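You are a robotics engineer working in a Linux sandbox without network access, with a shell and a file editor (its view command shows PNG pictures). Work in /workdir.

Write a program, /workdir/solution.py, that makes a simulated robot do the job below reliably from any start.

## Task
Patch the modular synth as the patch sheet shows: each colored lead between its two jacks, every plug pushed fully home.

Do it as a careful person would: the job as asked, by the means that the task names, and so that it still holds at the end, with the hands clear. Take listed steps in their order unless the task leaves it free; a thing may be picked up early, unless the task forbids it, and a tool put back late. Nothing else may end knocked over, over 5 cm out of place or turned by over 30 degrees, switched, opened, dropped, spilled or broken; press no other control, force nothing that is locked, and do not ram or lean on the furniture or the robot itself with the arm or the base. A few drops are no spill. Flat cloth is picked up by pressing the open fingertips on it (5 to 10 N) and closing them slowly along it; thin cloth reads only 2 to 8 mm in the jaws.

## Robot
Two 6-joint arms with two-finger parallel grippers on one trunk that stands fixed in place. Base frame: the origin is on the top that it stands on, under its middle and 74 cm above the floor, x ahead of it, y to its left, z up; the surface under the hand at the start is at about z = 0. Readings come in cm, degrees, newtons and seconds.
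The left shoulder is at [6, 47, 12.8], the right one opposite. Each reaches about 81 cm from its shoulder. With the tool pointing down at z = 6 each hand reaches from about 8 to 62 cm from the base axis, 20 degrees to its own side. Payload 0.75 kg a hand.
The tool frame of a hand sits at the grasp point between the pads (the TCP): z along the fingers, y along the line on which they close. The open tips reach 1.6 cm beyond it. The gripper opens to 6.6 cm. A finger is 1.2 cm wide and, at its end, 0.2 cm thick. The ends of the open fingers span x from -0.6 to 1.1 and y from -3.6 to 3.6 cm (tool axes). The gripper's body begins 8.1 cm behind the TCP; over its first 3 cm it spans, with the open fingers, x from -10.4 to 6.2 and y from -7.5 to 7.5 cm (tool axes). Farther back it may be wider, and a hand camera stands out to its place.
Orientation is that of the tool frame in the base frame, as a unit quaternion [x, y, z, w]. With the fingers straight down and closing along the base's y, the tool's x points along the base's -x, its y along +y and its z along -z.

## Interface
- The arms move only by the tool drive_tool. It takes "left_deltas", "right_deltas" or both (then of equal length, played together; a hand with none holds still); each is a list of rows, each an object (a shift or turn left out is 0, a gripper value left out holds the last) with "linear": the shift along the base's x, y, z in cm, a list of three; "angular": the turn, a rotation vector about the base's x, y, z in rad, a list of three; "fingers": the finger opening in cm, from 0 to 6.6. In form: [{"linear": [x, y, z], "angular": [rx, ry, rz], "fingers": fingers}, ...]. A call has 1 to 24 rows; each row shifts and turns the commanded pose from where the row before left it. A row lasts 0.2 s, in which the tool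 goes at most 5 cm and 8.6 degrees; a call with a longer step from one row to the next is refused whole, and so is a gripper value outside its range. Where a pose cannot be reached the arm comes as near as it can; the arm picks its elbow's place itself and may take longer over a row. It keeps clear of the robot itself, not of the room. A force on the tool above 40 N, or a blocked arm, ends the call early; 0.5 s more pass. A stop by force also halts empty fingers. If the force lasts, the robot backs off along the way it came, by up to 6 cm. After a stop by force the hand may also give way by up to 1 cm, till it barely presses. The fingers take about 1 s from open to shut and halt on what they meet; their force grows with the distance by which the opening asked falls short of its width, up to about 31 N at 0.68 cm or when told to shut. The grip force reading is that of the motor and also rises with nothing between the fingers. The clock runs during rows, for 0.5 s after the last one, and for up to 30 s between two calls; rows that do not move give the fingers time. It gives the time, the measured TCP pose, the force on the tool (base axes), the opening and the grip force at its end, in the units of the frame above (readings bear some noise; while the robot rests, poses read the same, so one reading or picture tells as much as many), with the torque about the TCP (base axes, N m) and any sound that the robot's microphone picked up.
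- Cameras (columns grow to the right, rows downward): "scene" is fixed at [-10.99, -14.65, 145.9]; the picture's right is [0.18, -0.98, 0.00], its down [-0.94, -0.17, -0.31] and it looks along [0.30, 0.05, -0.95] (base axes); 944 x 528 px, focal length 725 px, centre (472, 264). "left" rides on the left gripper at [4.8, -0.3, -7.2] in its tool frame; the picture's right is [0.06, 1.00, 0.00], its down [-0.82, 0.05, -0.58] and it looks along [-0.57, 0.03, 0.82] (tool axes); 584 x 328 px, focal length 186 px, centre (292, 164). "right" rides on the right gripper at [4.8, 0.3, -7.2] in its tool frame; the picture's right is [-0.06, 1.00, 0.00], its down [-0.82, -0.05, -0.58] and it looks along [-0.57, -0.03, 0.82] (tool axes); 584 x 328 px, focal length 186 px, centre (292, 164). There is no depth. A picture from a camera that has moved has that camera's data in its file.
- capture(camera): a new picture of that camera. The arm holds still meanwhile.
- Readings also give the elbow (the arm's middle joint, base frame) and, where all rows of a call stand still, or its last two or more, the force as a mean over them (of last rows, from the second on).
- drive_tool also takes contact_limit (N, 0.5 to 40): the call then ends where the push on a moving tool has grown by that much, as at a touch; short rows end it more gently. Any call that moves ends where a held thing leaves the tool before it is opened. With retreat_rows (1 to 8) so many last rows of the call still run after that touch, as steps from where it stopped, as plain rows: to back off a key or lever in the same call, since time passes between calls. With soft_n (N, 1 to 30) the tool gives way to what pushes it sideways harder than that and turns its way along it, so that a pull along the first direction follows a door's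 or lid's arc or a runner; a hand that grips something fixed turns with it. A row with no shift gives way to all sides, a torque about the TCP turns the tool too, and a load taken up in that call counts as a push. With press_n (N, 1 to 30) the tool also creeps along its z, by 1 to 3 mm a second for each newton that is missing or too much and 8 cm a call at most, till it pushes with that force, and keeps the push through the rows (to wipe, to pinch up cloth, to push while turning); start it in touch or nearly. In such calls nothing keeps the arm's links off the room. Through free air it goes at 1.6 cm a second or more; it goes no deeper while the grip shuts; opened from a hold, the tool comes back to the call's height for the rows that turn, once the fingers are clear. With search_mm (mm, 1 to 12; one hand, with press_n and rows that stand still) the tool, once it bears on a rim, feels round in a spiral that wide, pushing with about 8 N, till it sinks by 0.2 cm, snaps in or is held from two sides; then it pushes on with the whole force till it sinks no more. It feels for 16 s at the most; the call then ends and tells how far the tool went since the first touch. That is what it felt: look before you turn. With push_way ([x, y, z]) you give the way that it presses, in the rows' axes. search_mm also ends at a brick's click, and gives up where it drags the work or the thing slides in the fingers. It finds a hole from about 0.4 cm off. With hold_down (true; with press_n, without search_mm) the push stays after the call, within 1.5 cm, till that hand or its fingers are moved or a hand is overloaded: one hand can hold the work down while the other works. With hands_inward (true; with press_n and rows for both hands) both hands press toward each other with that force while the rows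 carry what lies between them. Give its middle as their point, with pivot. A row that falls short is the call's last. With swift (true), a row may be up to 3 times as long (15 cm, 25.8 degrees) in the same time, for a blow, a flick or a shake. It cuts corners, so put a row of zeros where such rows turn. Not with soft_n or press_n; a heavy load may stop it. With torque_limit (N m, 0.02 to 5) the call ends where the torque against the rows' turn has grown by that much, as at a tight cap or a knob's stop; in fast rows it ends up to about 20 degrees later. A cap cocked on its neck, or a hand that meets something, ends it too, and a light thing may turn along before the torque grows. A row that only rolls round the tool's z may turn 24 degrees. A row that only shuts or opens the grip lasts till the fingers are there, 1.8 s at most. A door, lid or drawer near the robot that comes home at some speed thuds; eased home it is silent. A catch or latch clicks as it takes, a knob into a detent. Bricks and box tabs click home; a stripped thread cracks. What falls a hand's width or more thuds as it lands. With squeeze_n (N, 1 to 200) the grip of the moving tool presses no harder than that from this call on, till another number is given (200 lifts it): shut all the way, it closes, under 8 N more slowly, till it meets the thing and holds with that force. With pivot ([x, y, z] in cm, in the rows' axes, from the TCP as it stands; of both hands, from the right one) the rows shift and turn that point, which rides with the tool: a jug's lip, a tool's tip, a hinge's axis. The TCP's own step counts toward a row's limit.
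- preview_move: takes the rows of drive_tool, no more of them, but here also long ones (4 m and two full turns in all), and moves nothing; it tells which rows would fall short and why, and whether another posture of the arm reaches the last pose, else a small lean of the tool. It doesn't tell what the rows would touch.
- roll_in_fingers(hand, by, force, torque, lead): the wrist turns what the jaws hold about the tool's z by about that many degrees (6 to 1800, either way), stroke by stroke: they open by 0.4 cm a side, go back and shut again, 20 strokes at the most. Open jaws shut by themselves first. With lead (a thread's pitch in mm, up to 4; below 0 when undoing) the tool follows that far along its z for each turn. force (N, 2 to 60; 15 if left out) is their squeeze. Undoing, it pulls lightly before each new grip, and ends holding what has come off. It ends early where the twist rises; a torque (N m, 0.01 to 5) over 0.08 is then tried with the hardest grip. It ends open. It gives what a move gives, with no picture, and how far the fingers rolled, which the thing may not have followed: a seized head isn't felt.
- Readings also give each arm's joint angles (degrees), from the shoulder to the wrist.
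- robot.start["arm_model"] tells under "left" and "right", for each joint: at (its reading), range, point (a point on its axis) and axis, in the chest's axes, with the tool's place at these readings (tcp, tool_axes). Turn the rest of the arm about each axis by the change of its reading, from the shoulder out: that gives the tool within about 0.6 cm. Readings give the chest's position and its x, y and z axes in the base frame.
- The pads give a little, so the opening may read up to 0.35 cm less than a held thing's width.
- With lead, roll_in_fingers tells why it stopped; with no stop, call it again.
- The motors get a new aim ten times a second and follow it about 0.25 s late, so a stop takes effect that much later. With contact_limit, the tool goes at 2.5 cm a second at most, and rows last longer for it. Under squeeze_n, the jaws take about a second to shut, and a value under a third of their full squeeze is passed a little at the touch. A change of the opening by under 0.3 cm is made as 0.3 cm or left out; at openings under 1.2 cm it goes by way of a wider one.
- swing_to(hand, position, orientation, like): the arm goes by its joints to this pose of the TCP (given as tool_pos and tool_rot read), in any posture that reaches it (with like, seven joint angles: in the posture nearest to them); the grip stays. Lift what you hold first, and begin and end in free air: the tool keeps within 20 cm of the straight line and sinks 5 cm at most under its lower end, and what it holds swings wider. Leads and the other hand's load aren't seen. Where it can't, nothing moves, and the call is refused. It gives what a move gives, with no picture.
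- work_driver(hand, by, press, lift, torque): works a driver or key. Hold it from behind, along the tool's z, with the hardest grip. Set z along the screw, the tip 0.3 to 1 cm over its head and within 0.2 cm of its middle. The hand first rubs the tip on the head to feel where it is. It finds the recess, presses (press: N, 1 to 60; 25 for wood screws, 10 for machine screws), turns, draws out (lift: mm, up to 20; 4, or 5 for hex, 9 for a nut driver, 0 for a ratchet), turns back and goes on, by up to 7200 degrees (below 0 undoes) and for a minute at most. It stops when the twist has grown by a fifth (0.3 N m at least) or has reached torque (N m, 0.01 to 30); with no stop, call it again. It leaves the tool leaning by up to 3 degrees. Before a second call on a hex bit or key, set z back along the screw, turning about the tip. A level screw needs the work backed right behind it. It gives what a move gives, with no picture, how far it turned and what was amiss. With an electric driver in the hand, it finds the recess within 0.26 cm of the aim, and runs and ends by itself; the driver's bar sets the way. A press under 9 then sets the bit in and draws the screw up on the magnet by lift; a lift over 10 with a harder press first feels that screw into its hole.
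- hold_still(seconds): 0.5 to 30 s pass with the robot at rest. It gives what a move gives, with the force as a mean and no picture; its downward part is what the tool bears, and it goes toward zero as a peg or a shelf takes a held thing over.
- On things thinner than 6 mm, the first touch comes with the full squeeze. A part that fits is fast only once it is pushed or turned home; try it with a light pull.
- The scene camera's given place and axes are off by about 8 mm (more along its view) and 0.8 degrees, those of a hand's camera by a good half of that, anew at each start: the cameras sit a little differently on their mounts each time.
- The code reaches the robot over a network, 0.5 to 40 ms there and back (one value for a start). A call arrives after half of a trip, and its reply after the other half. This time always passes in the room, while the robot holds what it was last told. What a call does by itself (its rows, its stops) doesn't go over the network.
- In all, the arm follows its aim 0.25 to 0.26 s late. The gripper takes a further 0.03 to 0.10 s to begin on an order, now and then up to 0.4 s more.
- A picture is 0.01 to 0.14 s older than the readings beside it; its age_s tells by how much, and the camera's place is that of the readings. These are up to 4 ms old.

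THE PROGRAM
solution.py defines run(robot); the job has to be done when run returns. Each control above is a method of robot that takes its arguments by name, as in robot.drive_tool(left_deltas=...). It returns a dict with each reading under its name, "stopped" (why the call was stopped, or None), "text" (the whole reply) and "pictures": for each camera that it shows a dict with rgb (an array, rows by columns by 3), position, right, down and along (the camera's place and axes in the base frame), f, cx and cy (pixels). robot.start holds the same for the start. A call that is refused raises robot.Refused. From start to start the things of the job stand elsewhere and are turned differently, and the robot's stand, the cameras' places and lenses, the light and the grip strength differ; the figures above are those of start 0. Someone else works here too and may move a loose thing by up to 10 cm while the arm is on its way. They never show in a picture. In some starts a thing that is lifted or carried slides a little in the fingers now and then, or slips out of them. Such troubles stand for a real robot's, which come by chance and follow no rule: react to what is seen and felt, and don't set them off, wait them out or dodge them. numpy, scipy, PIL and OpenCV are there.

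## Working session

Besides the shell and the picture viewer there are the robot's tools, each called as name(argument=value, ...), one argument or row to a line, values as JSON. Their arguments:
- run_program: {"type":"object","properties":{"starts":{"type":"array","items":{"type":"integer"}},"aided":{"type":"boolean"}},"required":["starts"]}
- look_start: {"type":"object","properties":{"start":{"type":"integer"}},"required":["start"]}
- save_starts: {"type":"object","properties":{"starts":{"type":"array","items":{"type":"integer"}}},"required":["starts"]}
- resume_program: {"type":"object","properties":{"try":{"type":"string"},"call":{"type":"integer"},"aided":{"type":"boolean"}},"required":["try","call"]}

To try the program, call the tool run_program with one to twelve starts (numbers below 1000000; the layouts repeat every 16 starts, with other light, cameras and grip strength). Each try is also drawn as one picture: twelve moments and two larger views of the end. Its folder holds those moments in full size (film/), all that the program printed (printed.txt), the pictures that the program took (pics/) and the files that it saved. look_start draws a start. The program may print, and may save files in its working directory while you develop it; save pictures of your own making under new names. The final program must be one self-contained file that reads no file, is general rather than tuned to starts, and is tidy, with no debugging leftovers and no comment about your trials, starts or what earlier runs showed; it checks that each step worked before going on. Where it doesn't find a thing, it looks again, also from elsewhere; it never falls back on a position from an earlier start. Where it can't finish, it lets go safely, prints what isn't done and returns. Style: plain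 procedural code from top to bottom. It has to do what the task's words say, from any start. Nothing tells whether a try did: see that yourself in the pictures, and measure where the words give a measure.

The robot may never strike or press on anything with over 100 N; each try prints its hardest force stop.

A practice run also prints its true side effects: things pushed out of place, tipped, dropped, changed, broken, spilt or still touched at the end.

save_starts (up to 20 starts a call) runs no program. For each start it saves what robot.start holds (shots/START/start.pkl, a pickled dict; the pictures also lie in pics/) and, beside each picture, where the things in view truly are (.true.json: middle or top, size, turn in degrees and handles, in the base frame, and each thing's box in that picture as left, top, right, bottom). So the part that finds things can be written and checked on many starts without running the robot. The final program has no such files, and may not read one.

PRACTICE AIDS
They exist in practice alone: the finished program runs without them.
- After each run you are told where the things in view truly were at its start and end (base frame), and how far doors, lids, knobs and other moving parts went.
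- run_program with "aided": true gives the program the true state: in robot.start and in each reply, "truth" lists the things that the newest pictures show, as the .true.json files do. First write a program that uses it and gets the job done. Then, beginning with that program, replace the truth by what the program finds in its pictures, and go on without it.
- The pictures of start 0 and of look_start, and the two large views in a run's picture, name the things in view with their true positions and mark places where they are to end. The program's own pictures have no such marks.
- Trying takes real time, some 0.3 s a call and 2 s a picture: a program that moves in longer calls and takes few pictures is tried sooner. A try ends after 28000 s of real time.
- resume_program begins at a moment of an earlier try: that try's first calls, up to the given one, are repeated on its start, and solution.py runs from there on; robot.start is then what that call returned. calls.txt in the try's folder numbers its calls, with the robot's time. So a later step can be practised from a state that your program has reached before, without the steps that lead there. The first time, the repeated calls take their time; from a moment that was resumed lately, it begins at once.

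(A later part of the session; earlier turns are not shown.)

```bash
cd /workdir; cat src/c_panel.py src/d_plugs.py
```

```text
def look(hand):
    """A picture from the hand, with the camera's calibrated pose in the base frame."""
    picture = S['robot'].capture(camera=hand)['pictures'][hand]
    view = {key: picture[key] for key in ('rgb', 'f', 'cx', 'cy')}
    view.update(hand=hand, read=read_joints(hand), width=opening(hand))
    view['pose'] = camera(hand, view['read'])
    return view


def project(view, points, pose=None):
    place, axes = pose or view['pose']
    local = (points - place) @ axes
    return local[..., :2] / np.maximum(local[..., 2:], 1e-3) * view['f'] + [view['cx'] - .5, view['cy'] - .5]


def ray(view, pixel):
    return view['pose'][1] @ unit([pixel[0] + .5 - view['cx'], pixel[1] + .5 - view['cy'], view['f']])


def sample(image, pixels):
    """Values of an image between its pixels; NaN outside it."""
    where = np.clip(pixels, -10, 5000).astype('f4')
    values = cv2.remap(image, where if where.ndim == 3 else where.reshape(1, -1, 2), None, cv2.INTER_LINEAR,
                       borderValue=(np.nan,) * 4)
    return values.reshape(pixels.shape[:-1] + image.shape[2:])


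def contrast(image, size):
    """The image's detail up to that size, with strong and weak contrast brought nearer to each other."""
    known = np.isfinite(image).astype('f4')
    fine, broad = [cv2.GaussianBlur(np.nan_to_num(image), (0, 0), s) / (cv2.GaussianBlur(known, (0, 0), s) + 1e-6)
                   for s in (size / 5, size)]
    return np.tanh((fine - broad) / .2) * known


def panel_drawing(eye, step, scale, yaw):
    """The panel from above as an eye at that place sees it, in logarithms of brightness."""
    rows, columns = 2 * int(12 / step), 2 * int(23 / step)
    image = np.full((2 * rows, 2 * columns), -.3, 'f4')
    size = 2 * scale / step

    def pixel(p):
        return np.round([columns - .5, rows - .5] - size * (np.array(p) @ rz(yaw)[:2, :2].T)[..., ::-1]).astype(int)

    boxes = [(-9.1, 9.1, -18.5, 18.5, -1.2), (-8.3, 6.3, -17.5, 17.5, 0)]
    for x0, x1, y0, y1, value in boxes + [(-8.3, 6.3, y, y, -1.) for y in (-10.5, -3.5, 3.5, 10.5)]:
        cv2.fillConvexPoly(image, pixel([(x0, y0), (x0, y1), (x1, y1), (x1, y0)]), value)
    for jack in JACKS.values():
        cv2.circle(image, tuple(pixel(jack)), int(RING_RADIUS * size), -.8, -1)
    for knob in KNOBS:
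        top = knob + (knob - eye[:2]) * 1.3 / max(eye[2] - 1.3, 1)
        cv2.line(image, tuple(pixel(knob)), tuple(pixel(top)), -1.2, int(2 * KNOB_RADIUS * size))
    return cv2.resize(image, (columns, rows), interpolation=cv2.INTER_AREA)


def match_panel(view, pose, reach, yaws, scales, step):
    """Camera poses in the panel frame under which the picture best matches the panel's drawing, best first."""
    place, axes = pose
    rows, columns = int((12 + reach) / step), int((23 + reach) / step)
    x, y = np.meshgrid((rows - .5 - np.arange(2 * rows)) * step, (columns - .5 - np.arange(2 * columns)) * step,
                       indexing='ij')
    ground = np.stack([x, y, 0 * x], -1)
    flat = sample(np.log(view['rgb'].astype('f4').mean(2) + 12), project(view, ground, pose))
    flat = contrast(flat, 1 / step) * np.clip(2.5 * place[2] / np.linalg.norm(ground - place, axis=2), 0, 1)
    found = []
    for yaw in yaws:
        for scale in scales:
            drawing = contrast(panel_drawing(place, step, scale, yaw), 1 / step)
            score = cv2.matchTemplate(flat.astype('f4'), drawing, cv2.TM_CCORR) / scale
            at = np.unravel_index(score.argmax(), score.shape)
            shift = np.r_[((np.array(score.shape) - 1) / 2 - at) * step, 0]
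            found.append((score[at], (rz(-yaw) @ (place - shift) / scale, rz(-yaw) @ axes)))
    return [pose for _, pose in sorted(found, key=lambda item: -item[0])]


def panel_marks(eye):
    """Points on the panel's edges and lines: place, way to the brighter side, and kind (a jack's number, or less)."""
    marks = []
    for number, jack in enumerate(JACKS.values()):
        marks += [(jack + RING_RADIUS * way, way, number) for way in (rz(a)[:2, 0] for a in np.arange(16) * 22.5)]
    for x in np.arange(-7.9, 6.1, .5):
        marks += [((x, y), (0, 1), -1) for y in (-10.5, -3.5, 3.5, 10.5)]
        marks += [((x, 17.46 * s), (0, -s), -2) for s in (-1, 1)]
    for y in np.arange(-17, 17.1, .5):
        marks.append(((-8.31, y), (1, 0), -2))
        sight = (6.3, y) + np.linspace(0, min(1, 1.5 / eye[2]), 8)[:, None, None] * (eye[:2] - (6.3, y))
        if np.linalg.norm(sight - KNOBS, axis=2).min() > KNOB_RADIUS + .3:
            marks.append(((6.31, y), (-1, 0), -2))
    for knob in KNOBS[np.linalg.norm(eye[:2] - KNOBS, axis=1) > .5 * eye[2]]:
        ways = [rz(bearing(eye[:2] - knob) + a)[:2, 0] for a in (-56, -28, 0, 28, 56)]
        marks += [(knob + KNOB_RADIUS * way, way, -2) for way in ways]
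    places, ways, kinds = zip(*marks)
    return np.c_[places, np.zeros(len(marks))], np.c_[ways, np.zeros(len(marks))], np.array(kinds)


def fit_marks(view, pose, marks, spread, spans):
    """Pulls a camera pose onto the edges seen near the marks.

    Gives the pose, its information matrix, the number of jacks that fit and the share of marks that fit.
    """
    grey = cv2.GaussianBlur(view['rgb'].astype('f4').mean(2), (0, 0), .6)
    places, ways, kinds = marks
    place, axes = pose
    prior = np.repeat([spread ** -2, (spread / 35) ** -2], 3)
    offsets = np.arange(-14, 14.1, .5)
    every = np.arange(len(places))
    for span in spans:
        pixels, along, across = [project(view, places + .01 * d, (place, axes))
                                 for d in (0, np.cross(UP, ways), ways)]
        normal = (along - pixels)[:, ::-1] * [1, -1]
        normal /= np.linalg.norm(normal, axis=1)[:, None] + 1e-9
        gain = ((across - pixels) * normal).sum(1) / .01
        normal, gain = normal * np.sign(gain)[:, None], np.abs(gain)
        profile = sample(grey, pixels[:, None] + offsets[:, None] * normal[:, None])
        before, middle, after, at = profile[:, :-6], profile[:, 3:-3], profile[:, 6:], offsets[3:-3]
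        level = np.fmax.reduce(profile[:, 18:-18], axis=1)[:, None] + 15
        strength = np.nan_to_num(np.where(kinds[:, None] == -1, 2 * (np.minimum(before, after) - middle),
                                          profile[:, 4:-2] - profile[:, 2:-4] + .3 * (after - before)) / level)
        peaks = (strength >= np.roll(strength, -1, 1)) & (strength > np.roll(strength, 1, 1))
        reach = np.clip(gain * span, 1.2, 11)[:, None]
        score = np.minimum(strength, .3) * peaks * (np.abs(at) <= reach) * np.exp(-.5 * (at / reach) ** 2)
        best = np.clip(score.argmax(1), 1, len(at) - 2)
        a, b, c = (strength[every, best + k] for k in (-1, 0, 1))
        seen = (np.isfinite(profile[:, 22:-22]).all(1) & (gain > 1.3) & (level[:, 0] > 50)
                & ((places - place) @ axes[:, 2] > 2))
        used = seen & (score[every, best] > .06)
        edges = (pixels + (at[best] + .25 * (a - c) / np.minimum(a - 2 * b + c, -1e-6))[:, None] * normal)[used]
        noise = .35 + .03 * gain[used]
        for _ in range(4):
            misses = [((project(view, places[used], (place + d[:3], turn(d[3:]) @ axes)) - edges)
                       * normal[used]).sum(1) for d in np.vstack([np.zeros(6), np.eye(6) * 1e-4])]
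            miss, slope = misses[0], (np.array(misses[1:]) - misses[0]) / 1e-4
            weight = .25 / (noise * (1 + (miss / (noise + .4 * gain[used] * (span - .2))) ** 2 / 2)) ** 2
            information = slope * weight @ slope.T
            gone = np.r_[place - pose[0], turn_of(axes @ pose[1].T)]
            step = np.linalg.solve(information + np.diag(prior), -slope @ (weight * miss) - prior * gone)
            place, axes = place + step[:3], turn(step[3:]) @ axes
    good = kinds[used][np.abs(miss) < 2 * noise]
    return (place, axes), information, np.sum(np.bincount(good[good >= 0]) >= 10), len(good) / max(seen.sum(), 1)


def slope_of(miss_of, state):
    miss = miss_of(state)
    return miss, np.transpose([(miss_of(state + d) - miss) / 1e-3 for d in np.eye(len(state)) * 1e-3])


def learn(miss_of, noise):
    """Updates the estimate of the synth's place and the arms' errors by one measurement (a Kalman step)."""
    start, doubt = S['state'], S['doubt']
    state = start
    for _ in range(3):
        miss, slope = slope_of(miss_of, state)
        gain = doubt @ slope.T @ np.linalg.inv(slope @ doubt @ slope.T + noise)
        state = start - gain @ (miss + slope @ (start - state))
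    S['state'], S['doubt'] = state, doubt - gain @ slope @ doubt


def eye_over_panel(view, state=None):
    origin, axes = panel(state)
    place, tilt = camera(view['hand'], view['read'], state)
    return axes.T @ (place - origin), axes.T @ tilt


def track_panel(view, wide=False, note=True):
    """Finds the panel in a picture. Sets the picture's pose by it and, with note, learns from it."""
    expected = eye_over_panel(view)
    if expected[0][2] < 1.5:
        return False

    def guesses():
        if not wide:
            yield expected, .5, (.4, .3, .2, .2)
        search = (26, range(-40, 41, 4), (.94, 1.03), .3) if wide else (3, (-5, -2.5, 0, 2.5, 5), (.9, .95, 1, 1.05, 1.11), .2)
        for pose in match_panel(view, expected, *search)[:3]:
            yield pose, 2, (.9, .9, .7, .7, .5, .3, .2, .2)

    for guess, spread, spans in guesses():
        pose, information, jacks, share = fit_marks(view, guess, panel_marks(guess[0]), spread, spans)
        if share > .62 and jacks >= (6 if wide else 2):
            break
    else:
        return False

    def miss_of(state):
        place, axes = eye_over_panel(view, state)
        return np.r_[place - pose[0], turn_of(axes @ pose[1].T)]

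    miss, slope = slope_of(miss_of, S['state'])
    moved = np.any(np.abs(miss[:2]) > 1.2 + 3 * np.sqrt(np.diag(slope @ S['doubt'] @ slope.T))[:2])
    dev('      track', wide, jacks, share, miss[:3], np.degrees(miss[3:]))
    if note and moved:
        dev('!! moved', miss[:2])
        if jacks < 4:
            return False
        S['doubt'][:3], S['doubt'][:, :3] = 0, 0
        S['doubt'][:3, :3] = np.diag([20., 20., 30.]) ** 2
    if note:
        learn(miss_of, np.linalg.inv(information + np.eye(6)) + np.diag(np.repeat([.12, .005], 3) ** 2))
    origin, axes = panel()
    view['pose'] = origin + axes @ pose[0], axes @ pose[1]
    return True


def learn_fingertips(hand, views):
    """Calibrates the camera's mount on the corners of the open fingers, which stay put from picture to picture."""
    grey = np.percentile([v['rgb'].mean(2) for v in views], 70, axis=0).astype('f4')
    view = views[0]
    for side in (-1, 1):
        corner = TIP_CORNER + [0, side * 3.38, 0]
        guess = project(view, corner, mount(hand))
        grid = guess + np.stack(np.meshgrid(*[np.arange(-32, 32, .25)] * 2), -1)
        patch = sample(grey, grid)
        dark = patch < (np.percentile(patch, 5) + np.percentile(patch, 70)) / 2
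        _, labels, stats, _ = cv2.connectedComponentsWithStats(dark.astype('u1'))
        if len(stats) < 2:
            continue
        finger = grid[labels == 1 + stats[1:, 4].argmax()]
        seen = finger[np.argmax(finger @ [-.62 * side, -.78])]
        if np.abs(seen - guess).max() < 30:
            learn(lambda state: project(view, corner, mount(hand, state)) - seen, np.eye(2) * .8 ** 2)


def facing(heading, lean):
    """The tool's axes with the fingers dipping by `lean` below the level and the camera underneath."""
    return rz(heading) @ ry(lean) @ frame([1, 0, 0], [0, 0, -1])


def aimed(hand, target, distance, axes, tilt=14):
    """The posture with these axes from which the camera sees the target that many degrees above its middle."""
    place, eye = mount(hand)
    sight = axes @ eye @ [0, -np.sin(np.radians(tilt)), np.cos(np.radians(tilt))]
    return inverse(hand, target - distance * sight - axes @ place, axes)


def calibrate(hand):
    """Views the panel from several sides; tells whether it was found often enough."""
    side, views, found = SIDE[hand], [], 0
    for y, distance, heading, lean, roll in ((4, 27, 0, 96, 0), (6, 22, 45, 75, 0), (9, 20, 10, 105, 20), (4, 21, 80, 92, 0),
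                                             (7, 19, 15, 70, -22), (-3, 20, 30, 58, 15), (8, 17, 5, 55, 0),
                                             (2, 26, 50, 85, 0)):
        axes = facing(S['state'][2] - side * heading, lean) @ rz(side * roll)
        goal = aimed(hand, on_panel(-2, side * y), distance, axes)
        if goal is not None and clearance(hand, goal, 6.6) > 2.5 and travel(hand, goal, 6.6):
            views.append(look(hand))
            found += (found > 0 and track_panel(views[-1])) or track_panel(views[-1], wide=True)
    if len(views) > 2:
        learn_fingertips(hand, views)
    return found >= 3


def begin(robot):
    start = robot.start
    S.update(robot=robot, reading=start, standing={}, home={}, held={}, seen={}, colour=None, sheet=None, mount={}, aim={}, white={},
             slack={hand: np.zeros(6) for hand in HANDS}, state=np.r_[31., np.zeros(26)],
             doubt=np.diag(np.r_[20, 20, 30, [1.6, .9, .9, 2.4, 2.2, 2.6, .45, .45, .45, .45, .45, .45] * 2] ** 2))
    for hand in HANDS:
        picture = start['pictures'][hand]
        axes = Rotation.from_quat(start[hand + '_tool_rot']).as_matrix()
        eye = Rotation.from_matrix(np.c_[picture['right'], picture['down'], picture['along']]).as_matrix()
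        S['mount'][hand] = axes.T @ np.subtract(picture['position'], start[hand + '_tool_pos']), axes.T @ eye
        rgb = picture['rgb'].reshape(-1, 3).astype('f4')
        grey = rgb[(rgb.min(1) > .55 * rgb.max(1)) & (rgb.min(1) > 45) & (rgb.max(1) < 245)]
        S['white'][hand] = np.median(grey / grey[:, 1:2], axis=0)
        anchor(hand)
        # The fingertips lie within millimetres of where they are read, which ties the joints' offsets together.
        q = read_joints(hand)
        learn(lambda state: forward(hand, q + errors(hand, state)[:6])[0] - forward(hand, q)[0], .7 ** 2 * np.eye(3))


def tint(view, colour):
    """How much each pixel looks like that colour's plastic, from 0 to 1, allowing for deep shade and glare."""
    if colour not in view:
        rgb = cv2.GaussianBlur(view['rgb'].astype('f4') / S['white'][view['hand']], (0, 0), .7)
        hue, saturation, value = cv2.split(cv2.cvtColor(rgb, cv2.COLOR_RGB2HSV))
        middle, spread, least = COLOURS[colour]
        spread = spread + 14 * np.clip(1 - value / 110, 0, 1)
        least = least - .2 * np.clip((view['rgb'].max(2) - 230.) / 15, 0, 1)
        view[colour] = (np.clip((spread - np.abs(wrap(hue - middle))) / 4 + .5, 0, 1)
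                        * np.clip((saturation - least) / .25 + .5, 0, 1) * np.clip(saturation * value / 5 - .8, 0, 1)
                        ).astype('f4')
    return view[colour]


def plug_outline():
    """Groups of points on a plug's edges (along the pin, sideways, toward the eye), with normals and weights."""
    groups = []
    for side in (-1, 1):
        for back, front, r0, r1, weight in ((-3, -2, .695, .695, .8), (-1.8, -.8, .695, .685, 1), (-4.1, -3.4, .29, .46, .5),
                                            (.5, 1.4, .315, .315, .6), (1.6, 2.5, .315, .315, .8)):
            groups.append((np.linspace([back, side * r0, 0], [front, side * r1, 0], 4), [0, side, 0], weight))
        arc = np.radians(np.linspace(10, 50, 4) * side)
        for along, radius, weight in ((-BODY_END, .695, 1), (-COLLAR, .675, 1.2), (0, .675, .5)):
            groups.append((np.c_[np.full(4, along), radius * np.sin(arc), radius * np.cos(arc)], [1, 0, 0], weight))
    tip = [[PIN - .11, -.1, .15], [PIN - .05, -.03, .15], [PIN - .05, .03, .15], [PIN - .11, .1, .15]]
    points, normals, weights = (np.array(column, float) for column in zip(*groups, (tip, [1, 0, 0], 1.2)))
    return points, normals[:, None], weights / weights.sum()


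def plug_patches():
    """Points on and around a plug, their part's number, and how much each part counts for or against its colour."""
    body = [(s, u, .4) for s in np.linspace(-2.8, -.8, 5) for u in (-.45, 0, .45)]
    tail = [(s, 0, 0) for s in (-3.6, -4, -4.5, -5)]
    beside = [(s, u, 0) for s in (-2.8, -2.2, -1.5, -.9) for u in (-1, 1)]
    neck = [(s, u, 0) for s in (-4.2, -4.8) for u in (-.65, .65)]
    front = [(-.2, u, .5) for u in (-.4, 0, .4)] + [(s, 0, 0) for s in (.4, 1.2, 2)]
    parts = body, tail, beside, neck, front
    member = np.repeat(np.eye(5), [len(part) for part in parts], axis=0)
    return np.vstack(parts), member / member.sum(0), np.array([.72, .28, -.48, -.2, -.42])


OUTLINE, PATCHES = plug_outline(), plug_patches()


def plug_axes(view, roots, ways):
    toward = view['pose'][0] - roots
    toward -= ways * np.sum(toward * ways, axis=1, keepdims=True)
    toward /= np.linalg.norm(toward, axis=1, keepdims=True) + 1e-9
    return np.stack([ways, np.cross(toward, ways), toward], 1)


def plug_parts(view, colour, roots, ways):
    """For each of many plug poses, how much of the colour shows on each of its parts."""
    shown = sample(tint(view, colour), project(view, roots[:, None] + PATCHES[0] @ plug_axes(view, roots, ways)))
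    return np.nan_to_num(shown, nan=.25) @ PATCHES[1]


def plug_quality(view, colour, plug, strict=False):
    """How clearly a picture shows the plug in that pose, from 0 to 1; with strict, also its outline and cord."""
    body, tail, beside, neck, front = plug_parts(view, colour, plug[0][None], plug[1][None])[0]
    return min(body, 1.1 - front, *((tail + .4, 1.1 - beside, 1.3 - neck) if strict else (1.6 - beside,)))


def plug_score(view, colour, roots, ways, pixels=.7):
    """How well colours and edges (compared that many pixels to either side) agree with each of many plug poses.

    Edges are measured in linear light, where blur does not shift them toward their dark side.
    """
    if 'light' not in view:
        view['light'] = cv2.GaussianBlur((100 * (view['rgb'] / 100.) ** 2.2).astype('f4'), (0, 0), .5)
    points, normals, weights = OUTLINE
    axes = plug_axes(view, roots, ways)
    step = (pixels / view['f'] * np.linalg.norm(view['pose'][0] - roots, axis=1))[:, None, None, None] * normals
    inner, outer = [sample(view['light'], project(view, roots[:, None] + p.reshape(len(roots), -1, 3) @ axes))
                    .reshape(len(roots), -1, 4, 3).mean(2) for p in (points - step, points + step)]
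    level = np.median(np.nan_to_num(np.linalg.norm(inner + outer, axis=2)), axis=0)
    edges = np.nan_to_num(np.linalg.norm(inner - outer, axis=2)) / (level + 25)
    colours = plug_parts(view, colour, roots, ways) @ PATCHES[2]
    return np.interp(pixels, (1, 2), (.2, .6)) * colours + edges / (edges + .2) @ weights


def climb(score_of, spread, rounds):
    """The best-scoring numbers near zero, by drawing from a cloud that closes in on the best ones."""
    chance = np.random.default_rng(1)
    mean, shape = np.zeros(len(spread)), np.diag(spread) ** 2
    for k in range(rounds):
        tries = chance.multivariate_normal(mean, shape, 300 if k else 1200)
        tries[0] = mean
        best = tries[np.argsort(-score_of(tries, k))[:30]]
        shape = .25 * shape + .75 * (best - mean).T @ (best - mean) / len(best) + 1e-8 * np.eye(len(mean))
        mean = best.mean(0)
    return mean


def fit_plug(views, colour, plug, spread, penalty, rounds=16):
    """The plug's pose that suits the pictures best, and how clearly the last one shows it.

    The search starts within `spread` of the given pose: across the line of sight, along it, and in direction.
    """
    sight = frame(middle_of(plug) - views[-1]['pose'][0], np.array([.36, .48, .8]))
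    turns = frame(plug[1], np.array([.8, .36, .48]))[:, :2]

    def poses(tries):
        ways = plug[1] + tries[..., 3:] @ turns.T
        ways /= np.linalg.norm(ways, axis=-1, keepdims=True)
        return middle_of(plug) + tries[..., :3] @ sight.T + GRIP_AT * ways, ways

    def score_of(tries, k):
        return sum(plug_score(v, colour, *poses(tries), max(3 - k / 3, .7)) for v in views) - penalty(*poses(tries))

    found = poses(climb(score_of, np.repeat(spread, (2, 1, 2)), rounds))
    return found, plug_quality(views[-1], colour, found)


def over_floor(roots, ways):
    """How high each plug's lowest point is over the table or the panel."""
    origin, axes = panel()
    floor = PANEL_Z * np.all(np.abs((roots - 1.5 * ways - origin) @ axes)[..., :2] < [9.2, 18.5], axis=-1)
    rise, belly = ways[..., 2], .7 * np.sqrt(1.0001 - ways[..., 2] ** 2)
    return roots[..., 2] - floor + np.min([PIN * rise - .1, -belly, -BODY_END * rise - belly], axis=0)


def unrest(roots, ways):
    """A penalty for poses in which a plug does not rest on anything, or does not lie flat."""
    gap = over_floor(roots, ways)
    return np.minimum(.1 * gap ** 2, .06) + .1 * np.clip(-gap - .6, 0, 20) + np.minimum(ways[:, 2] ** 2, .03)


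def slant(roots, ways):
    """A penalty for poses in which a plug does not hang or stand pin down."""
    return .15 * (1 + ways[:, 2])


def seated(jack):
    """A penalty for poses in which a plug's pin is not in that jack; the deeper it sits, the less it can lean."""
    def stray(roots, ways):
        entry = roots + ways * (roots[:, 2:] - PANEL_Z) - jack_point(jack)
        stiffness = np.interp(roots[:, 2] - PANEL_Z, (.6, 1.8), (20, 2))
        return .5 * np.sum(entry[:, :2] ** 2, axis=1) + stiffness * np.sum(ways[:, :2] ** 2, axis=1)

    return stray


def unhidden(view, pixels):
    """Which of these pixels lie in the picture and clear of the hand's own fingers."""
    (x0, y0), (x1, y1) = project(view, TIP_CORNER + np.outer([-.5, .5], [0, view['width'], 0]), mount(view['hand']))
    x, y = pixels[..., 0], pixels[..., 1]
    outward = np.maximum(x0 - x, x - x1)
    below = y - np.where(x < view['cx'], y0, y1)
    return ((below < np.minimum(.28 * outward, 34) - 2) | (outward < .15 * np.maximum(below, 0) - 2)) & (
        (x > 0) & (x < 2 * view['cx'] - 1) & (y > 0) & (y < 2 * view['cy'] - 1))


def believable(view, plug):
    """Whether a plug could be seen there: on the table, side on, unhidden, and not a spot printed on the sheet."""
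    eye, middle = view['pose'][0], middle_of(plug)
    sight = unit(middle - eye)
    if S['sheet'] is not None:
        origin, axes = S['sheet']
        start, way = (eye - origin) @ axes, sight @ axes
        hit = start - way * start[2] / min(way[2], -1e-3)
        if 0 < hit[0] < 31 and abs(hit[1]) < 21 and np.linalg.norm(hit - start) < 1.35 * np.linalg.norm(middle - eye):
            return False
    return (0 < middle[0] < 66 and abs(middle[1]) < 68 and -1.5 < over_floor(*plug) < 16 and abs(sight @ plug[1]) < .87
            and sight[2] < -.1 and 7 < np.linalg.norm(middle - eye) < 52
            and room_distance(middle[None])[0] > -.3
            and unhidden(view, project(view, plug[0] - np.outer([.2, 3.4], plug[1]))).all())


def spot_plugs(view, colour, penalty=unrest):
    """The loose plugs of that colour in a picture, the clearest first."""
    thickness = cv2.distanceTransform((tint(view, colour) > .5).astype('u1'), cv2.DIST_L2, 5)
    thickness = cv2.GaussianBlur(thickness, (0, 0), 1)
    rows, columns = np.nonzero((thickness >= cv2.dilate(thickness, np.ones((7, 7)))) & (thickness > 1.8))
    chance, eye, seeds = np.random.default_rng(0), view['pose'][0], []
    for k in np.argsort(-thickness[rows, columns])[:60]:
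        sight = ray(view, (columns[k], rows[k]))
        ranges = .7 * view['f'] / thickness[rows[k], columns[k]] / (sight @ view['pose'][1][:, 2])
        ranges *= np.exp(chance.normal(0, .2, 1500))
        ways = chance.normal(0, 1, (1500, 3))
        if sight[2] < -.2:
            ranges[:600], ways[:600, 2] = (.7 - eye[2]) / sight[2], 0
        ways /= np.linalg.norm(ways, axis=1, keepdims=True)
        roots = eye + ranges[:, None] * sight + chance.uniform(1.1, 2.7, (1500, 1)) * ways
        scores = plug_parts(view, colour, roots, ways) @ PATCHES[2] - penalty(roots, ways) - (np.abs(ways @ sight) > .85)
        seed = roots[scores.argmax()], ways[scores.argmax()]
        if scores.max() > .5 and 0 < seed[0][0] < 70 and abs(seed[0][1]) < 72 and seed[0][2] < 22 and sight[2] < -.05:
            seeds.append((scores.max(), seed))
    found = []
    for _, plug in sorted(seeds, key=lambda seed: -seed[0])[:8]:
        if all(np.linalg.norm(np.cross(middle_of(p) - eye, unit(middle_of(plug) - eye))) > 1.3 for _, p in found):
            plug = fit_plug([view], colour, plug, (.15, .05 * np.linalg.norm(plug[0] - eye), .15), penalty, 12)[0]
            quality = plug_quality(view, colour, plug, strict=True)
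            if quality > .72 and believable(view, plug):
                found.append((quality, plug))
    return [plug for _, plug in sorted(found, key=lambda item: -item[0])]
```

```bash
cd /workdir; cat src/e_sheet.py src/f_grip.py
```

```text
def sheet_points(places, marks):
    """Where marks on the card's face (up its slope, to the left) lie for each place of its foot (x, y, yaw)."""
    c, s = np.cos(np.radians(places[:, 2:])), np.sin(np.radians(places[:, 2:]))
    back, left = marks[:, 0] * np.sin(SHEET_LEAN), marks[:, 1]
    return np.stack([places[:, :1] + c * back - s * left, places[:, 1:2] + s * back + c * left,
                     marks[:, 0] * np.cos(SHEET_LEAN) + 0 * c], -1)


def read_sheet(views):
    """Finds the sheet and reads which two jacks each colour joins; None unless the reading is unambiguous."""
    dots = np.vstack([list(JACKS.values()), KNOBS]) * SHEET_SCALE + [SHEET_MIDDLE, 0]
    marks = np.vstack([dots, dots + [1.2, .7], dots - [1.3, .3], dots + [0, 1.4], dots - [0, 1.4]])
    inks = [np.log(cv2.GaussianBlur((v['rgb'] / S['white'][v['hand']]).min(2), (0, 0), 1) + 15).astype('f4')
            for v in views]

    def score_of(places):
        score = 0
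        for view, ink in zip(views, inks):
            pixels = project(view, sheet_points(places, marks))
            values = np.where(unhidden(view, pixels), sample(ink, pixels), np.nan).reshape(len(places), 5, -1)
            score = score + np.nan_to_num(np.tanh(values[:, 1:] - values[:, :1])).mean((1, 2))
        return score

    seeds = []
    for yaw in range(-21, 22, 3):
        grid = np.stack(np.meshgrid(np.arange(40, 59, .7), np.arange(-24, 24, .6), [yaw]), -1).reshape(-1, 3)
        scores = score_of(grid)
        seeds.append((scores.max(), tuple(grid[scores.argmax()])))
    places = np.array([seed + climb(lambda tries, k: score_of(seed + tries), (.5, .4, 2), 6)
                       for _, seed in sorted(seeds)[-3:]])
    place = places[score_of(places).argmax()]
    dev('sheet', place, score_of(places) / len(views))
    ring = np.array([rz(a)[:2, 0] for a in range(0, 360, 45)]) * .4
    spots = sheet_points(place[None], (dots[:len(JACKS), None] + ring).reshape(-1, 2)).reshape(len(JACKS), -1, 3)
    shown = [unhidden(view, project(view, spots)) for view in views]
    patch = {}
    for colour in COLOURS:
        cover = sum(np.nan_to_num(sample(tint(v, colour), project(v, spots))) * s for v, s in zip(views, shown)).sum(1)
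        cover = cover / np.maximum(np.sum(shown, axis=(0, 2)), 4)
        first, second, third = np.argsort(-cover)[:3]
        if cover[second] < cover[third] + .4:
            return None
        patch[colour] = sorted((list(JACKS)[k] for k in (first, second)), key=lambda jack: -JACKS[jack][1])
    if len({jack for pair in patch.values() for jack in pair}) < 2 * len(patch):
        return None
    S['sheet'] = np.r_[place[:2], 0], rz(place[2]) @ ry(np.degrees(SHEET_LEAN) - 90)
    return patch


def view_sheet(hand, heading, aside):
    for distance in (33, 29, 25):
        target = np.array([55, S['state'][1] / 2 + aside, 13])
        goal = aimed(hand, target, distance, facing(-SIDE[hand] * heading, 28), 25)
        if goal is not None and clearance(hand, goal, 6.6) > 2.5 and travel(hand, goal, 6.6):
            return [look(hand)]
    return []


def lean_of(held):
    return np.degrees(np.arcsin(held[1][2]))


def firm(hand):
    """Whether the plug sits in the fingers well enough to be put into a jack."""
    held = S['held'][hand]
    return 23 < lean_of(held) < 52 and abs(held[1][1]) < .2 and np.linalg.norm(middle_of(held) - [.15, 0, .8]) < 1.1


def gaze(hand, target, distance=30, heading=0):
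    """A picture of that place from above, or None where the arm cannot get one."""
    for aside, lean in ((0, 100), (0, 85), (30, 90), (0, 70), (60, 90), (30, 70), (-30, 90), (90, 90), (30, 55), (0, 55)):
        goal = aimed(hand, target, distance, facing(heading - SIDE[hand] * aside, lean), 25)
        if goal is not None and clearance(hand, goal, 6.6) > 3 and travel(hand, goal, 6.6, height=OVER_LOOPS - 4):
            return look(hand)
    return None


def lying(plug):
    return abs(plug[1][2]) < .6 and over_floor(*plug) < 2.5


def grip_pose(plug, lean, side):
    """The tool's pose on a plug, coming from that side; the wrist leans over the cord, so the camera sees the pin.

    A plug with nothing behind it is taken deeper into the fingers.
    """
    side = unit(side - plug[1] * (side @ plug[1]))
    s, c = np.sin(np.radians(lean)), np.cos(np.radians(lean))
    axes = frame(s * plug[1] - c * side, c * plug[1] + s * side)
    point = middle_of(plug) - axes @ PAD - (0 if lying(plug) else .55) * side
    lowest = min((point + axes @ [x, 0, 1.6])[2] for x in (-.6, .7))
    return point - (lowest + .05) * (lowest < .35) * UP, axes


def backed(plug, lean, side, distance):
    """The pose from which the hand moves in on that grip."""
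    point, axes = grip_pose(plug, lean, side)
    return point + distance * unit(side + .5 * UP), axes


def plan_grip(hand, plug):
    """The best grip that this arm can take without touching anything: its cost, lean and side; or None.

    A lying plug is taken from above, a hanging one from along the lane, one in a jack from before the synth.
    A grip with too little lean serves only to lift the lead.
    """
    options = []
    if lying(plug):
        best, angles, weight = UP, range(-30, 31, 15), .6
    else:
        heading = S['state'][2] - 15 * SIDE[hand] if over_floor(*plug) < -.8 else -100 * SIDE[hand]
        best, angles, weight = -rz(heading)[:, 0], range(-180, 180, 10), .08
    for angle in angles:
        side = turn(plug[1] * np.radians(angle)) @ frame(plug[1], best)[:, 0]
        for lean in (35, 31, 27) if S['held'] else (35, 31, 27, 15, 0, -15):
            postures = [inverse(hand, *backed(plug, lean, side, d)) for d in (0, 6)]
            if all(q is not None for q in postures) and np.abs(postures[0] - postures[1]).max() < 60:
                cost = weight * abs(angle) + 35 - lean + 30 * (lean < 26) + .3 * max(20 - postures[0][4], 0)
                options.append((cost, lean, side, postures))
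    for cost, lean, side, postures in sorted(options, key=lambda option: option[0]):
        if min(clearance(hand, q, 3.2, low=True) for q in postures) > .35:
            return cost, lean, side
    return None


def crowding(view, plug):
    """The share of the strips beside a plug, where the fingers come down, that other leads take up."""
    across = unit(np.cross(plug[1], view['pose'][0] - plug[0]))
    points = np.array([plug[0] - s * plug[1] + u * across for s in np.arange(1, 3.3, .3)
                       for u in (-1.9, -1.6, -1.3, -1.05, 1.05, 1.3, 1.6, 1.9)])
    return sum(np.nan_to_num(sample(tint(view, colour), project(view, points))).mean() for colour in COLOURS)


def survey(hand, target, colour):
    """Looks at a place from two points; gives the first picture and the plugs of that colour that both show.

    It also notes where other leads lie, and where the synth stands if that is in view.
    """
    park(OTHER[hand])
    view = gaze(hand, target)
    if view is None or not slide(hand, tool(hand)[0] + 4 * unit((target - shoulder(hand))[[1, 0, 2]] * [-1, 1, 0])):
        return None, []
    views = [view, look(hand)]
    if np.linalg.norm(target - on_panel(0, 0)) < 24 and not track_panel(dict(view)):
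        track_panel(dict(view), wide=True)
    found = {wanted: [] for wanted in COLOURS if wanted == colour or wanted not in S['seen']}
    for wanted in found:
        for plug in spot_plugs(view, wanted):
            plug = fit_plug(views, wanted, plug, (.15, .03 * np.linalg.norm(plug[0] - view['pose'][0]), .08), unrest, 10)[0]
            if min(plug_quality(v, wanted, plug, strict=True) for v in views) > .65 and believable(view, plug):
                found[wanted].append(plug)
                S['seen'][wanted] = plug[0]
    return view, found[colour]


def search(colour):
    """Looks over the table, first where that colour was last seen; yields a hand and a plug that it can grip.

    A cord keeps the bend it lay in. Held by the plug on the bend's outer side as seen from the hand's own side,
    it rises in a plain arch; by the other one it curls over the panel.
    """
    stations = [(hand, np.array([x, SIDE[hand] * y, 0.])) for hand in HANDS
                for x, y in ((40, 40), (26, 40), (50, 30), (13, 26), (27, 10), (42, 10), (15, 6), (32, 54))]
    last = S['seen'].get(colour)
    if last is None:
        stations.sort(key=lambda station: abs(station[1][1]) != 40)
    else:
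        stations.sort(key=lambda station: np.linalg.norm((station[1] - last) * [1, .6, 0]))
        stations.insert(0, (stations[0][0], last * [1, 1, 0]))
    for viewer, target in stations:
        view, plugs = survey(viewer, target, colour)
        options = []
        for plug in plugs:
            for hand in HANDS:
                plan = plan_grip(hand, plug)
                curls = any(SIDE[hand] * (other[0] - plug[0]) @ np.cross(UP, plug[1]) < -.5 for other in plugs)
                if plan is not None:
                    options.append((plan[0] + 60 * crowding(view, plug) + 8 * (hand != viewer) + 60 * curls, hand, plug))
        dev('search', colour, viewer, target, [(c, h, p[0]) for c, h, p in options])
        for _, hand, plug in sorted(options, key=lambda option: option[0])[:1]:
            yield hand, plug


def check_grip(hand, views):
    """Measures how the plug sits in the fingers; tells whether it is there.

    The plug stays put in the hand's pictures, so their brightest values show it against a clean background.
    """
    before = S['held'][hand]

    def strain(roots, ways):
        middles = roots - GRIP_AT * ways
        moved = np.sum((middles - middle_of(before)) ** 2, axis=1) + 4 * np.sum((ways - before[1]) ** 2, axis=1)
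        beyond = middles[:, 2] - middles[:, 0] * ways[:, 2] / np.maximum(ways[:, 0], .3) - TIP_CORNER[2]
        return np.minimum(.05 * moved, .04) + .5 * middles[:, 1] ** 2 + ways[:, 1] ** 2 + np.maximum(beyond - .1, 0)

    view = {key: views[-1][key] for key in ('f', 'cx', 'cy', 'hand')}
    view.update(pose=mount(hand), rgb=np.max([v['rgb'] for v in views], axis=0))
    fits = [fit_plug([view], S['colour'], before, spread, strain, 18) for spread in ((.2, .25, .08), (.7, .6, .25))]
    roots, ways = np.transpose([plug for plug, _ in fits], (1, 0, 2))
    held, quality = fits[np.argmax(plug_score(view, S['colour'], roots, ways) - strain(roots, ways))]
    dev('   in hand', hand, middle_of(held), lean_of(held), held[1][1], quality, opening(hand))
    if quality > .6:
        S['held'][hand] = held
    return quality > .6


def pick(hand, plug, penalty=unrest):
    """Moves in on a plug, measuring it again on the way, and grips it; tells whether the hand has it."""
    height = 0 if S['held'] else OVER_LOOPS - 4
    for attempt in range(3):
        plan = plan_grip(hand, plug)
        dev('pick', hand, plug, plan)
        if plan is None or not travel(hand, inverse(hand, *backed(plug, *plan[1:], 6)), 3.2, height=height):
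            return False
        views = [look(hand)]
        found, quality = fit_plug(views, S['colour'], plug, (.5, .8, .12), penalty)
        dev('   far', found, quality)
        if quality < .75 or not -PIN - .5 < over_floor(*found) < 16:
            return False
        moved, plug = np.linalg.norm(found[0] - plug[0]) + 6 * np.linalg.norm(found[1] - plug[1]), found
        if moved > 2.5 and attempt < 2:
            continue
        close = backed(plug, *plan[1:], 1.8)
        if not slide(hand, *close, 8):
            return False
        settle(hand, *close, .15)
        views.append(look(hand))
        found, quality = fit_plug(views, S['colour'], plug, (.2, .3, .06), penalty)
        dev('   near', found, quality)
        if quality > .75 and np.linalg.norm(middle_of(found) - middle_of(plug)) < 1.2:
            point, axes = grip_pose(found, *plan[1:])
            q = inverse(hand, point, axes, 2.5)
            if q is not None and clearance(hand, q, low=True) > .2 and slide(hand, point, axes, 4):
                grip(hand, 0)
                S['held'][hand] = in_tool(tool(hand), found)
                dev('   gripped', opening(hand))
                views = []
                for rise in (2.5, 2.5):
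                    slide(hand, tool(hand)[0] + rise * UP, speed=8)
                    views.append(look(hand))
                if check_grip(hand, views):
                    return True
                slide(hand, point + .5 * UP, axes, 6)
                let_go(hand)
        slide(hand, *backed(plug, *plan[1:], 6), 8)
    return False


def let_go(hand):
    S['held'].pop(hand, None)
    grip(hand, 2.6)
    anchor(hand)


def lay_down(hand):
    """Lets go of the held plug, on the table before the synth unless the other hand holds the lead too high."""
    axes = facing(S['state'][2] - SIDE[hand] * 70, 65)
    lowest = max(-(axes @ point)[2] for point in (tip_of(S['held'][hand]), TIP_CORNER, PAD + [-.7, 0, .7]))
    for y in (24, 28, 20, 16, 12, 8, 4, 0, -4):
        goal = inverse(hand, on_panel(-15, SIDE[hand] * y, lowest + .8 - PANEL_Z), axes)
        if goal is not None and clearance(hand, goal, 2.6, low=True) > 1 and travel(hand, goal, speed=12, height=OVER_LOOPS):
            break
    dev('laid down', hand, tool(hand)[0])
    let_go(hand)
    S['seen'][S['colour']] = tool(hand)[0]
    slide(hand, tool(hand)[0] - 6 * tool(hand)[1][:, 2])
    park(hand)


def watch(hand, foot):
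    """The plug that hangs near that place, seen from the side once it has stopped swinging; or None."""
    for shift in ([0, 0, 0], [4, 0, 4], [-4, 0, 1]):
        goal = aimed(hand, foot + shift, 26, facing(-97 * SIDE[hand], 38), 20)
        if goal is None or clearance(hand, goal, 6.6) < 1 or not travel(hand, goal, 6.6, height=OVER_LOOPS):
            continue
        before = None
        for _ in range(8):
            wait(hand, 7 if before is None else 2.3)
            view = look(hand)
            plugs = [p for p in spot_plugs(view, S['colour'], slant) if np.linalg.norm(p[0] - foot) < 16]
            if not plugs:
                dev('   nothing hangs')
                break
            plug = min(plugs, key=lambda p: np.linalg.norm(p[0] - foot))
            dev('   hanging', plug, over_floor(*plug), tool(OTHER[hand])[0])
            if before is not None and np.linalg.norm(np.cross(plug[0] - before, unit(plug[0] - view['pose'][0]))) < .45:
                return plug
            before = plug[0]
    return None


def hand_over(hand):
    """Lifts the lead till its other plug hangs over the lane before the synth, where the other hand takes it.

    Tells whether that worked.
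    """
    other, side = OTHER[hand], SIDE[hand]
    foot, drop = np.array([13, side * 18, 10.]), np.array([5.5, 0, -34.])
    if not park(other):
        return False
    for attempt, heading in enumerate(-side * np.array([85, 85, 85, 45, 45, 115, 115])):
        goal = inverse(hand, foot - rz(heading) @ drop, facing(heading, 65), 2.5)
        dev('dangle', hand, heading, drop, goal)
        if travel(hand, goal, speed=5 if attempt else 14, height=42):
            snap()
            plug = watch(other, foot)
            if plug is not None:
                drop = np.clip(rz(-heading) @ (middle_of(plug) - tool(hand)[0]), [-8, -10, -36], [16, 10, -26])
                if over_floor(*plug) > 1 and pick(other, plug, slant):
                    return True
    return False
```

```bash
cd /workdir; cat src/g_patch.py src/h_run.py
```

```text
def upright_pose(held, root, heading, tilt=0):
    """The tool's pose that stands the held plug with its pin's root at that point, its cord tilted ahead."""
    axes = rz(heading) @ ry(tilt) @ frame(-UP, [1, 0, 0]) @ frame(held[1], UP).T
    return root - axes @ held[0], axes


def push_pose(jack, height, heading):
    """The tool's pose with the fingers' lowest corners on the jack's axis, that high over the panel."""
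    axes = facing(heading, 35)
    return jack_point(jack) + height * UP + .12 * rz(heading)[:, 0] - axes @ TIP_CORNER, axes


def tilted(hand, root, heading, tilt):
    """The posture that holds the plug there with its cord tilted ahead by as much of `tilt` as the arm allows."""
    postures = (inverse(hand, *upright_pose(S['held'][hand], root, heading, tilt * share), 2.5 * (share == 0))
                for share in (1, .7, .35, 0))
    return next((q for q in postures if q is not None), None)


def plan_heading(hand, jack):
    """The cost of the best way for the tool to face at a jack, and that way (None where this arm has none)."""
    held, best = S['held'].get(hand, USUAL_GRIP), (1000, None)
    for angle in np.arange(-80, 81, 5):
        heading = S['state'][2] + angle
        poses = [upright_pose(held, jack_point(jack) + z * UP, heading) for z in (1.6, 8)]
        postures = [inverse(hand, *pose) for pose in poses + [push_pose(jack, BODY_END, heading)]]
        if any(q is None for q in postures):
            continue
        middles, radii, _ = map(np.concatenate, zip(*[arm_spheres(hand, q, 2.6) for q in postures]))
        to_plugs, to_cords = [(room_distance(middles, jack, tall) - radii).min() for tall in (4.5, 10)]
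        cost = (abs(angle + 15 * SIDE[hand]) * .3 + 15 * max(1.4 - to_plugs, 0) + 15 * max(.6 - to_cords, 0)
                + max(28 - postures[0][4], 0) + max(60 - postures[0][2], 0) * .5)
        if to_plugs > 0 and cost < best[0]:
            best = cost, heading
    return best


def bring(hand, jack, heading):
    """Takes the held plug over its jack, and one in the other hand aside, with the cord tilted ahead to lie back."""
    other = OTHER[hand]
    for holder in list(S['held']):
        if tool(holder)[0][2] < 16:
            slide(holder, tool(holder)[0] * [1, 1, 0] + 17 * UP)
    goal = tilted(hand, jack_point(jack) + rz(heading) @ [-1.5, 0, 10], heading, 35)
    if other not in S['held']:
        return park(other) and travel(hand, goal, speed=10, height=20)
    for aside, angle in ((17, 30), (20, 40), (23, 50), (15, 55)):
        spot = on_panel(-3, JACKS[jack][1] + SIDE[other] * aside, 13)
        if together({hand: goal, other: tilted(other, spot, S['state'][2] - SIDE[other] * angle, 35)}):
            return True
    return False


def height_in(view, jack, colour, guess):
    """How high the root of the pin stands over its jack in that picture, or None if no plug shows there."""
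    plug, quality = fit_plug([view], colour, (jack_point(jack) + guess * UP, -UP), (.5, .2, .05), seated(jack), 12)
    dev('   stands', jack, plug[0] - jack_point(jack), plug[1], quality)
    return plug[0][2] - PANEL_Z if quality > .6 else None


def look_at_panel(hand):
    view = look(hand)
    track_panel(view, note=False)
    return view


def line_up(hand, jack, heading):
    """Brings the held plug down over a jack, measuring both the plug and the panel; tells whether that worked."""
    views, found = [], False
    for back, aside, height, tilt in ((3, 0, 5, 22), (2, .6, 3.8, 14), (1, -.6, 2.8, 7), (0, 0, 2, 0)):
        q = tilted(hand, jack_point(jack) + rz(heading) @ [-back, aside, height + PIN], heading, tilt)
        if q is None or clearance(hand, q, skip=jack) < 0 or not slide(hand, *forward(hand, q), 7):
            dev('!! line_up blocked', q)
            return False
        views.append(look(hand))
        found |= track_panel(views[-1]) or (not found and track_panel(views[-1], wide=True))
    return check_grip(hand, views) and firm(hand) and found


def approach(hand, base, axes, tip):
    """Brings the pin's tip to just over a point. It always comes from above, so the joints trail in the same way."""
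    aim = base
    for attempt in range(6):
        for height in (1.8, 1.2, .75, .35):
            if not slide(hand, aim + height * UP - axes @ tip, axes, 4):
                return False
        view = look_at_panel(hand)
        sight = mount(hand)[1].T @ (tip - mount(hand)[0])
        error = np.clip(view['pose'][0] + view['pose'][1] @ sight - spot_of(hand, tip), -.3, .3)
        offset = (spot_of(hand, tip) + error - base) * [1, 1, 0]
        dev('   approach', offset, error)
        if np.linalg.norm(offset) < .1 + .02 * attempt:
            break
        aim = aim - .55 * offset
    return True


def poke(hand, base, tip):
    """Lowers the held plug in short steps till it meets resistance; gives how deep its tip gets below base."""
    for _ in range(10):
        depth = (base - spot_of(hand, tip))[2]
        dev('   poke', spot_of(hand, tip) - base, S['reading'][hand + '_wrist_force'])
        if depth > 1.55 or upthrust(hand) > 7 + 2 * max(depth, 0) or not slide(hand, tool(hand)[0] - .3 * UP, speed=2):
            break
    return depth


def insert(hand, jack, heading):
    """Stands the held plug in a jack and lets go of it; tells whether that worked.

    It aims a little short, since a tip that meets the rim is pushed ahead.
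    """
    for short in (.12, .12, .3, -.05, .45, -.2):
        if not line_up(hand, jack, heading):
            return False
        base, tip = jack_point(jack) - short * rz(heading)[:, 0], tip_of(S['held'][hand])
        axes = upright_pose(S['held'][hand], base, heading)[1]
        if not approach(hand, base, axes, tip):
            return False
        depth = poke(hand, base, tip)
        if depth > .6:
            height = height_in(look_at_panel(hand), jack, S['colour'], PIN - depth)
            if height is not None and height < PIN - .6:
                let_go(hand)
                S['standing'][jack] = S['colour']
                return True
        slide(hand, base + 1.5 * UP - axes @ tip, axes, 4)
    return False


def bear_down(hand, base, axes, most):
    """Pushes the fingertips down toward `base` harder and harder, till the plug under them sits on its jack."""
    was_low = False
    for force in range(3, most, 4):
        target = base + ((spot_of(hand, TIP_CORNER) - base)[2] - .45) * UP
        q = inverse(hand, target - axes @ TIP_CORNER, axes, 2.5)
        if q is None:
            break
        points, turns, _ = chain(hand, q)
        torque = np.sum(np.cross(target - points, -UP) * turns, axis=1) / 100
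        lead = GIVE * force * torque + play(hand, q) * np.sign(torque)
        through = drive({hand: [forward(hand, q - errors(hand)[:6] + lead)] * 2})
        offset = spot_of(hand, TIP_CORNER) - base
        dev('   bear', force, offset, S['reading'][hand + '_wrist_force'], opening(hand))
        if not through or np.hypot(*offset[:2]) > .8 or offset[2] < BODY_END - .7 or (was_low and upthrust(hand) > 20):
            break
        was_low = offset[2] < BODY_END + .5


def push_home(hand, jack):
    """Closes the fingers round the cord and pushes on the plug's shoulder; tells whether it is seen to be home."""
    heading = plan_heading(hand, jack)[1]
    if heading is None or not park(OTHER[hand]):
        return False
    ahead, pushes, blanks = rz(heading)[:, 0], 0, 0
    for _ in range(8):
        point, axes = push_pose(jack, BODY_END + 2.6 + blanks, heading)
        if not travel(hand, inverse(hand, point - 3.5 * ahead, axes, 2.5), 2.6, 12, OVER_LOOPS):
            return False
        view = look(hand)
        if not track_panel(view):
            track_panel(view, wide=True)
        height = height_in(view, jack, S['colour'], .3 if pushes else 1.2)
        S['home'][jack] = height is not None and height < (.11 if pushes < 2 else .2)
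        blanks += height is None
        if S['home'][jack] or pushes == 3 or blanks == 3:
            break
        if height is not None and np.linalg.norm(push_pose(jack, BODY_END + 2.6 + blanks, heading)[0] - point) < .8:
            pushes += 1
            point = push_pose(jack, height + BODY_END + .6, heading)[0]
            if slide(hand, point, axes, 5):
                settle(hand, point, axes, .1, TIP_CORNER)
                grip(hand, .5)
                bear_down(hand, jack_point(jack) + .12 * ahead, axes, 30 + 2 * pushes)
                slide(hand, *push_pose(jack, max(spot_of(hand, TIP_CORNER)[2] - PANEL_Z, BODY_END) + .8, heading), 4)
                let_go(hand)
            slide(hand, push_pose(jack, BODY_END + 2, heading)[0] - 2.5 * ahead, axes, 6)
    slide(hand, tool(hand)[0] - 4 * ahead + 4 * UP)
    if height is None:
        del S['standing'][jack]
    dev('home', jack, height)
    snap()
    return S['home'][jack]


def plug_in(hand, jack):
    """Takes the held plug to a jack and stands it there; tells whether that worked."""
    heading = plan_heading(hand, jack)[1]
    dev('heading', hand, jack, heading)
    if heading is None or not bring(hand, jack, heading):
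        return False
    snap()
    if not insert(hand, jack, heading):
        return False
    ahead = rz(heading)[:, 0]
    slide(hand, tool(hand)[0] - 3.5 * ahead + 1.5 * UP, speed=5)
    slide(hand, tool(hand)[0] - 4 * ahead + 4 * UP)
    return True


def take_back(hand, jack):
    """Draws a plug out of its jack again, so that its lead can be lifted by it; tells whether that worked."""
    colour = S['standing'].pop(jack)
    if park(OTHER[hand]) and pick(hand, (jack_point(jack) + 1.2 * UP, -UP), seated(jack)):
        return True
    S['standing'][jack] = colour
    return False


def advance(colour, pair):
    """Takes the step that the lead's state calls for; tells whether both its plugs are home after it."""
    jacks, hands = dict(zip(HANDS, pair)), dict(zip(pair, HANDS))
    held, vacant = list(S['held']), [jack for jack in pair if jack not in S['standing']]
    loose = [jack for jack in pair if jack not in vacant and not S['home'].get(jack)]
    checkpoint('%s %s %s' % (colour, held, vacant))
    if not vacant:
        return all(push_home(hands[jack], jack) for jack in sorted(loose, key=lambda j: tool(hands[j])[0][2]))
    if len(held) == len(vacant):
        hand = min(held, key=firm)
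        if not any(firm(hand) and plug_in(hand, jacks[hand] if jacks[hand] in vacant else vacant[0]) for _ in range(2)):
            lay_down(hand)
    elif held:
        if not hand_over(held[0]):
            lay_down(held[0])
    elif not any(take_back(hands[jack], jack) for jack in loose):
        any(pick(hand, plug) for hand, plug in search(colour))
    return False


def patch_lead(colour, pair):
    """Works on a lead till both its plugs are home, or leaves the hands empty; tells whether they are home."""
    S['colour'] = colour
    for _ in range(24):
        try:
            if S['reading']['time'] < PATIENCE and advance(colour, pair):
                return True
        except (InterruptedError, S['robot'].Refused):
            continue
    empty_hands()
    return False


def empty_hands():
    while S['held']:
        try:
            lay_down(min(S['held'], key=lambda hand: tool(hand)[0][2]))
        except (InterruptedError, S['robot'].Refused):
            continue


def in_sight(view, jack):
    """Whether the plug in that jack is near the camera and neither behind a finger nor behind another plug."""
    eye, points = view['pose'][0], jack_point(jack) + np.outer([.2, 1.5, 3], UP)
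    others = np.array([jack_point(j) + z * UP for j in S['standing'] if j != jack for z in (1, 2, 3)]).reshape(-1, 3)
    return (np.linalg.norm(points[1] - eye) < 25 and unhidden(view, project(view, points)).all()
            and all(np.all(rod_distance(others, eye, point) > 1.3) for point in points))


def inspect():
    """Looks along the panel from before the synth, and unmarks the plugs that are seen not to be home any more."""
    heights = {jack: [] for jack in S['standing']}
    for hand, y in (('left', 13), ('left', 7), ('left', 1), ('right', -2), ('right', -8), ('right', -13)):
        goals = [aimed(hand, on_panel(-3, y, 1), 20, facing(S['state'][2] - SIDE[hand] * aside, 52), 18)
                 for aside in (10, 25, 40, 55)]
        if park(OTHER[hand]) and any(q is not None and clearance(hand, q, 6.6) > 2
                                     and travel(hand, q, 6.6, height=OVER_LOOPS) for q in goals):
            view = look(hand)
            if track_panel(view, note=False):
                for jack in heights:
                    if in_sight(view, jack):
                        heights[jack].append(height_in(view, jack, S['standing'][jack], .3))
    dev('inspected', heights)
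    for jack, seen in heights.items():
        if len(seen) > 1 and all(height is None or height > .3 for height in seen):
            S['home'][jack] = False


def study():
    """Calibrates both arms on the synth and reads the sheet; gives the patch, or None."""
    views = []
    for hand in HANDS:
        park(OTHER[hand])
        if not any(calibrate(hand) for _ in range(3)):
            return None
        views += view_sheet(hand, 30, 0)
    patch = read_sheet(views)
    for hand, heading, aside in (('right', 15, -10), ('left', 15, 10), ('left', 40, -8), ('right', 40, 8)):
        if patch is None and park(OTHER[hand]):
            views += view_sheet(hand, heading, aside)
            patch = read_sheet(views)
    dev(patch)
    return patch


def plan_order(patch):
    """An order of the leads in which no plug bars the way to a later one; else the far row and wide leads first."""
    def precedence(colour):
        (x0, y0), (x1, y1) = (JACKS[jack] for jack in patch[colour])
        return -x0 - x1, y1 - y0, -y0

    @functools.lru_cache(None)
    def trouble(colour, patched):
        S['standing'] = {jack: c for c in patched for jack in patch[c]}
        return sum(max(plan_heading(hand, jack)[0] - 17, 0) for hand, jack in zip(HANDS, patch[colour]))

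    order = min(itertools.permutations(sorted(patch, key=precedence)),
                key=lambda order: sum(trouble(colour, frozenset(order[:k + 1])) for k, colour in enumerate(order)))
    S['standing'] = {}
    dev('order', order)
    return order


def run(robot):
    begin(robot)
    patch = S['patch'] = S.get('patch') or study()
    if patch is None:
        print('Not done: the synth or its patch sheet could not be made out, so no lead is patched.')
        patch = {}
    undone = order = S['order'] = S.get('order') or plan_order(patch)
    for _ in range(3):
        if undone:
            for colour in undone:
                patch_lead(colour, patch[colour])
            checkpoint('inspect')
            inspect()
            undone = [colour for colour in order if not all(S['home'].get(jack) for jack in patch[colour])]
    for hand in HANDS:
        park(hand)
    for colour in undone:
        print('Not done: the %s lead is not seen to be home in %s and %s.' % (colour, *patch[colour]))
    snap()
```

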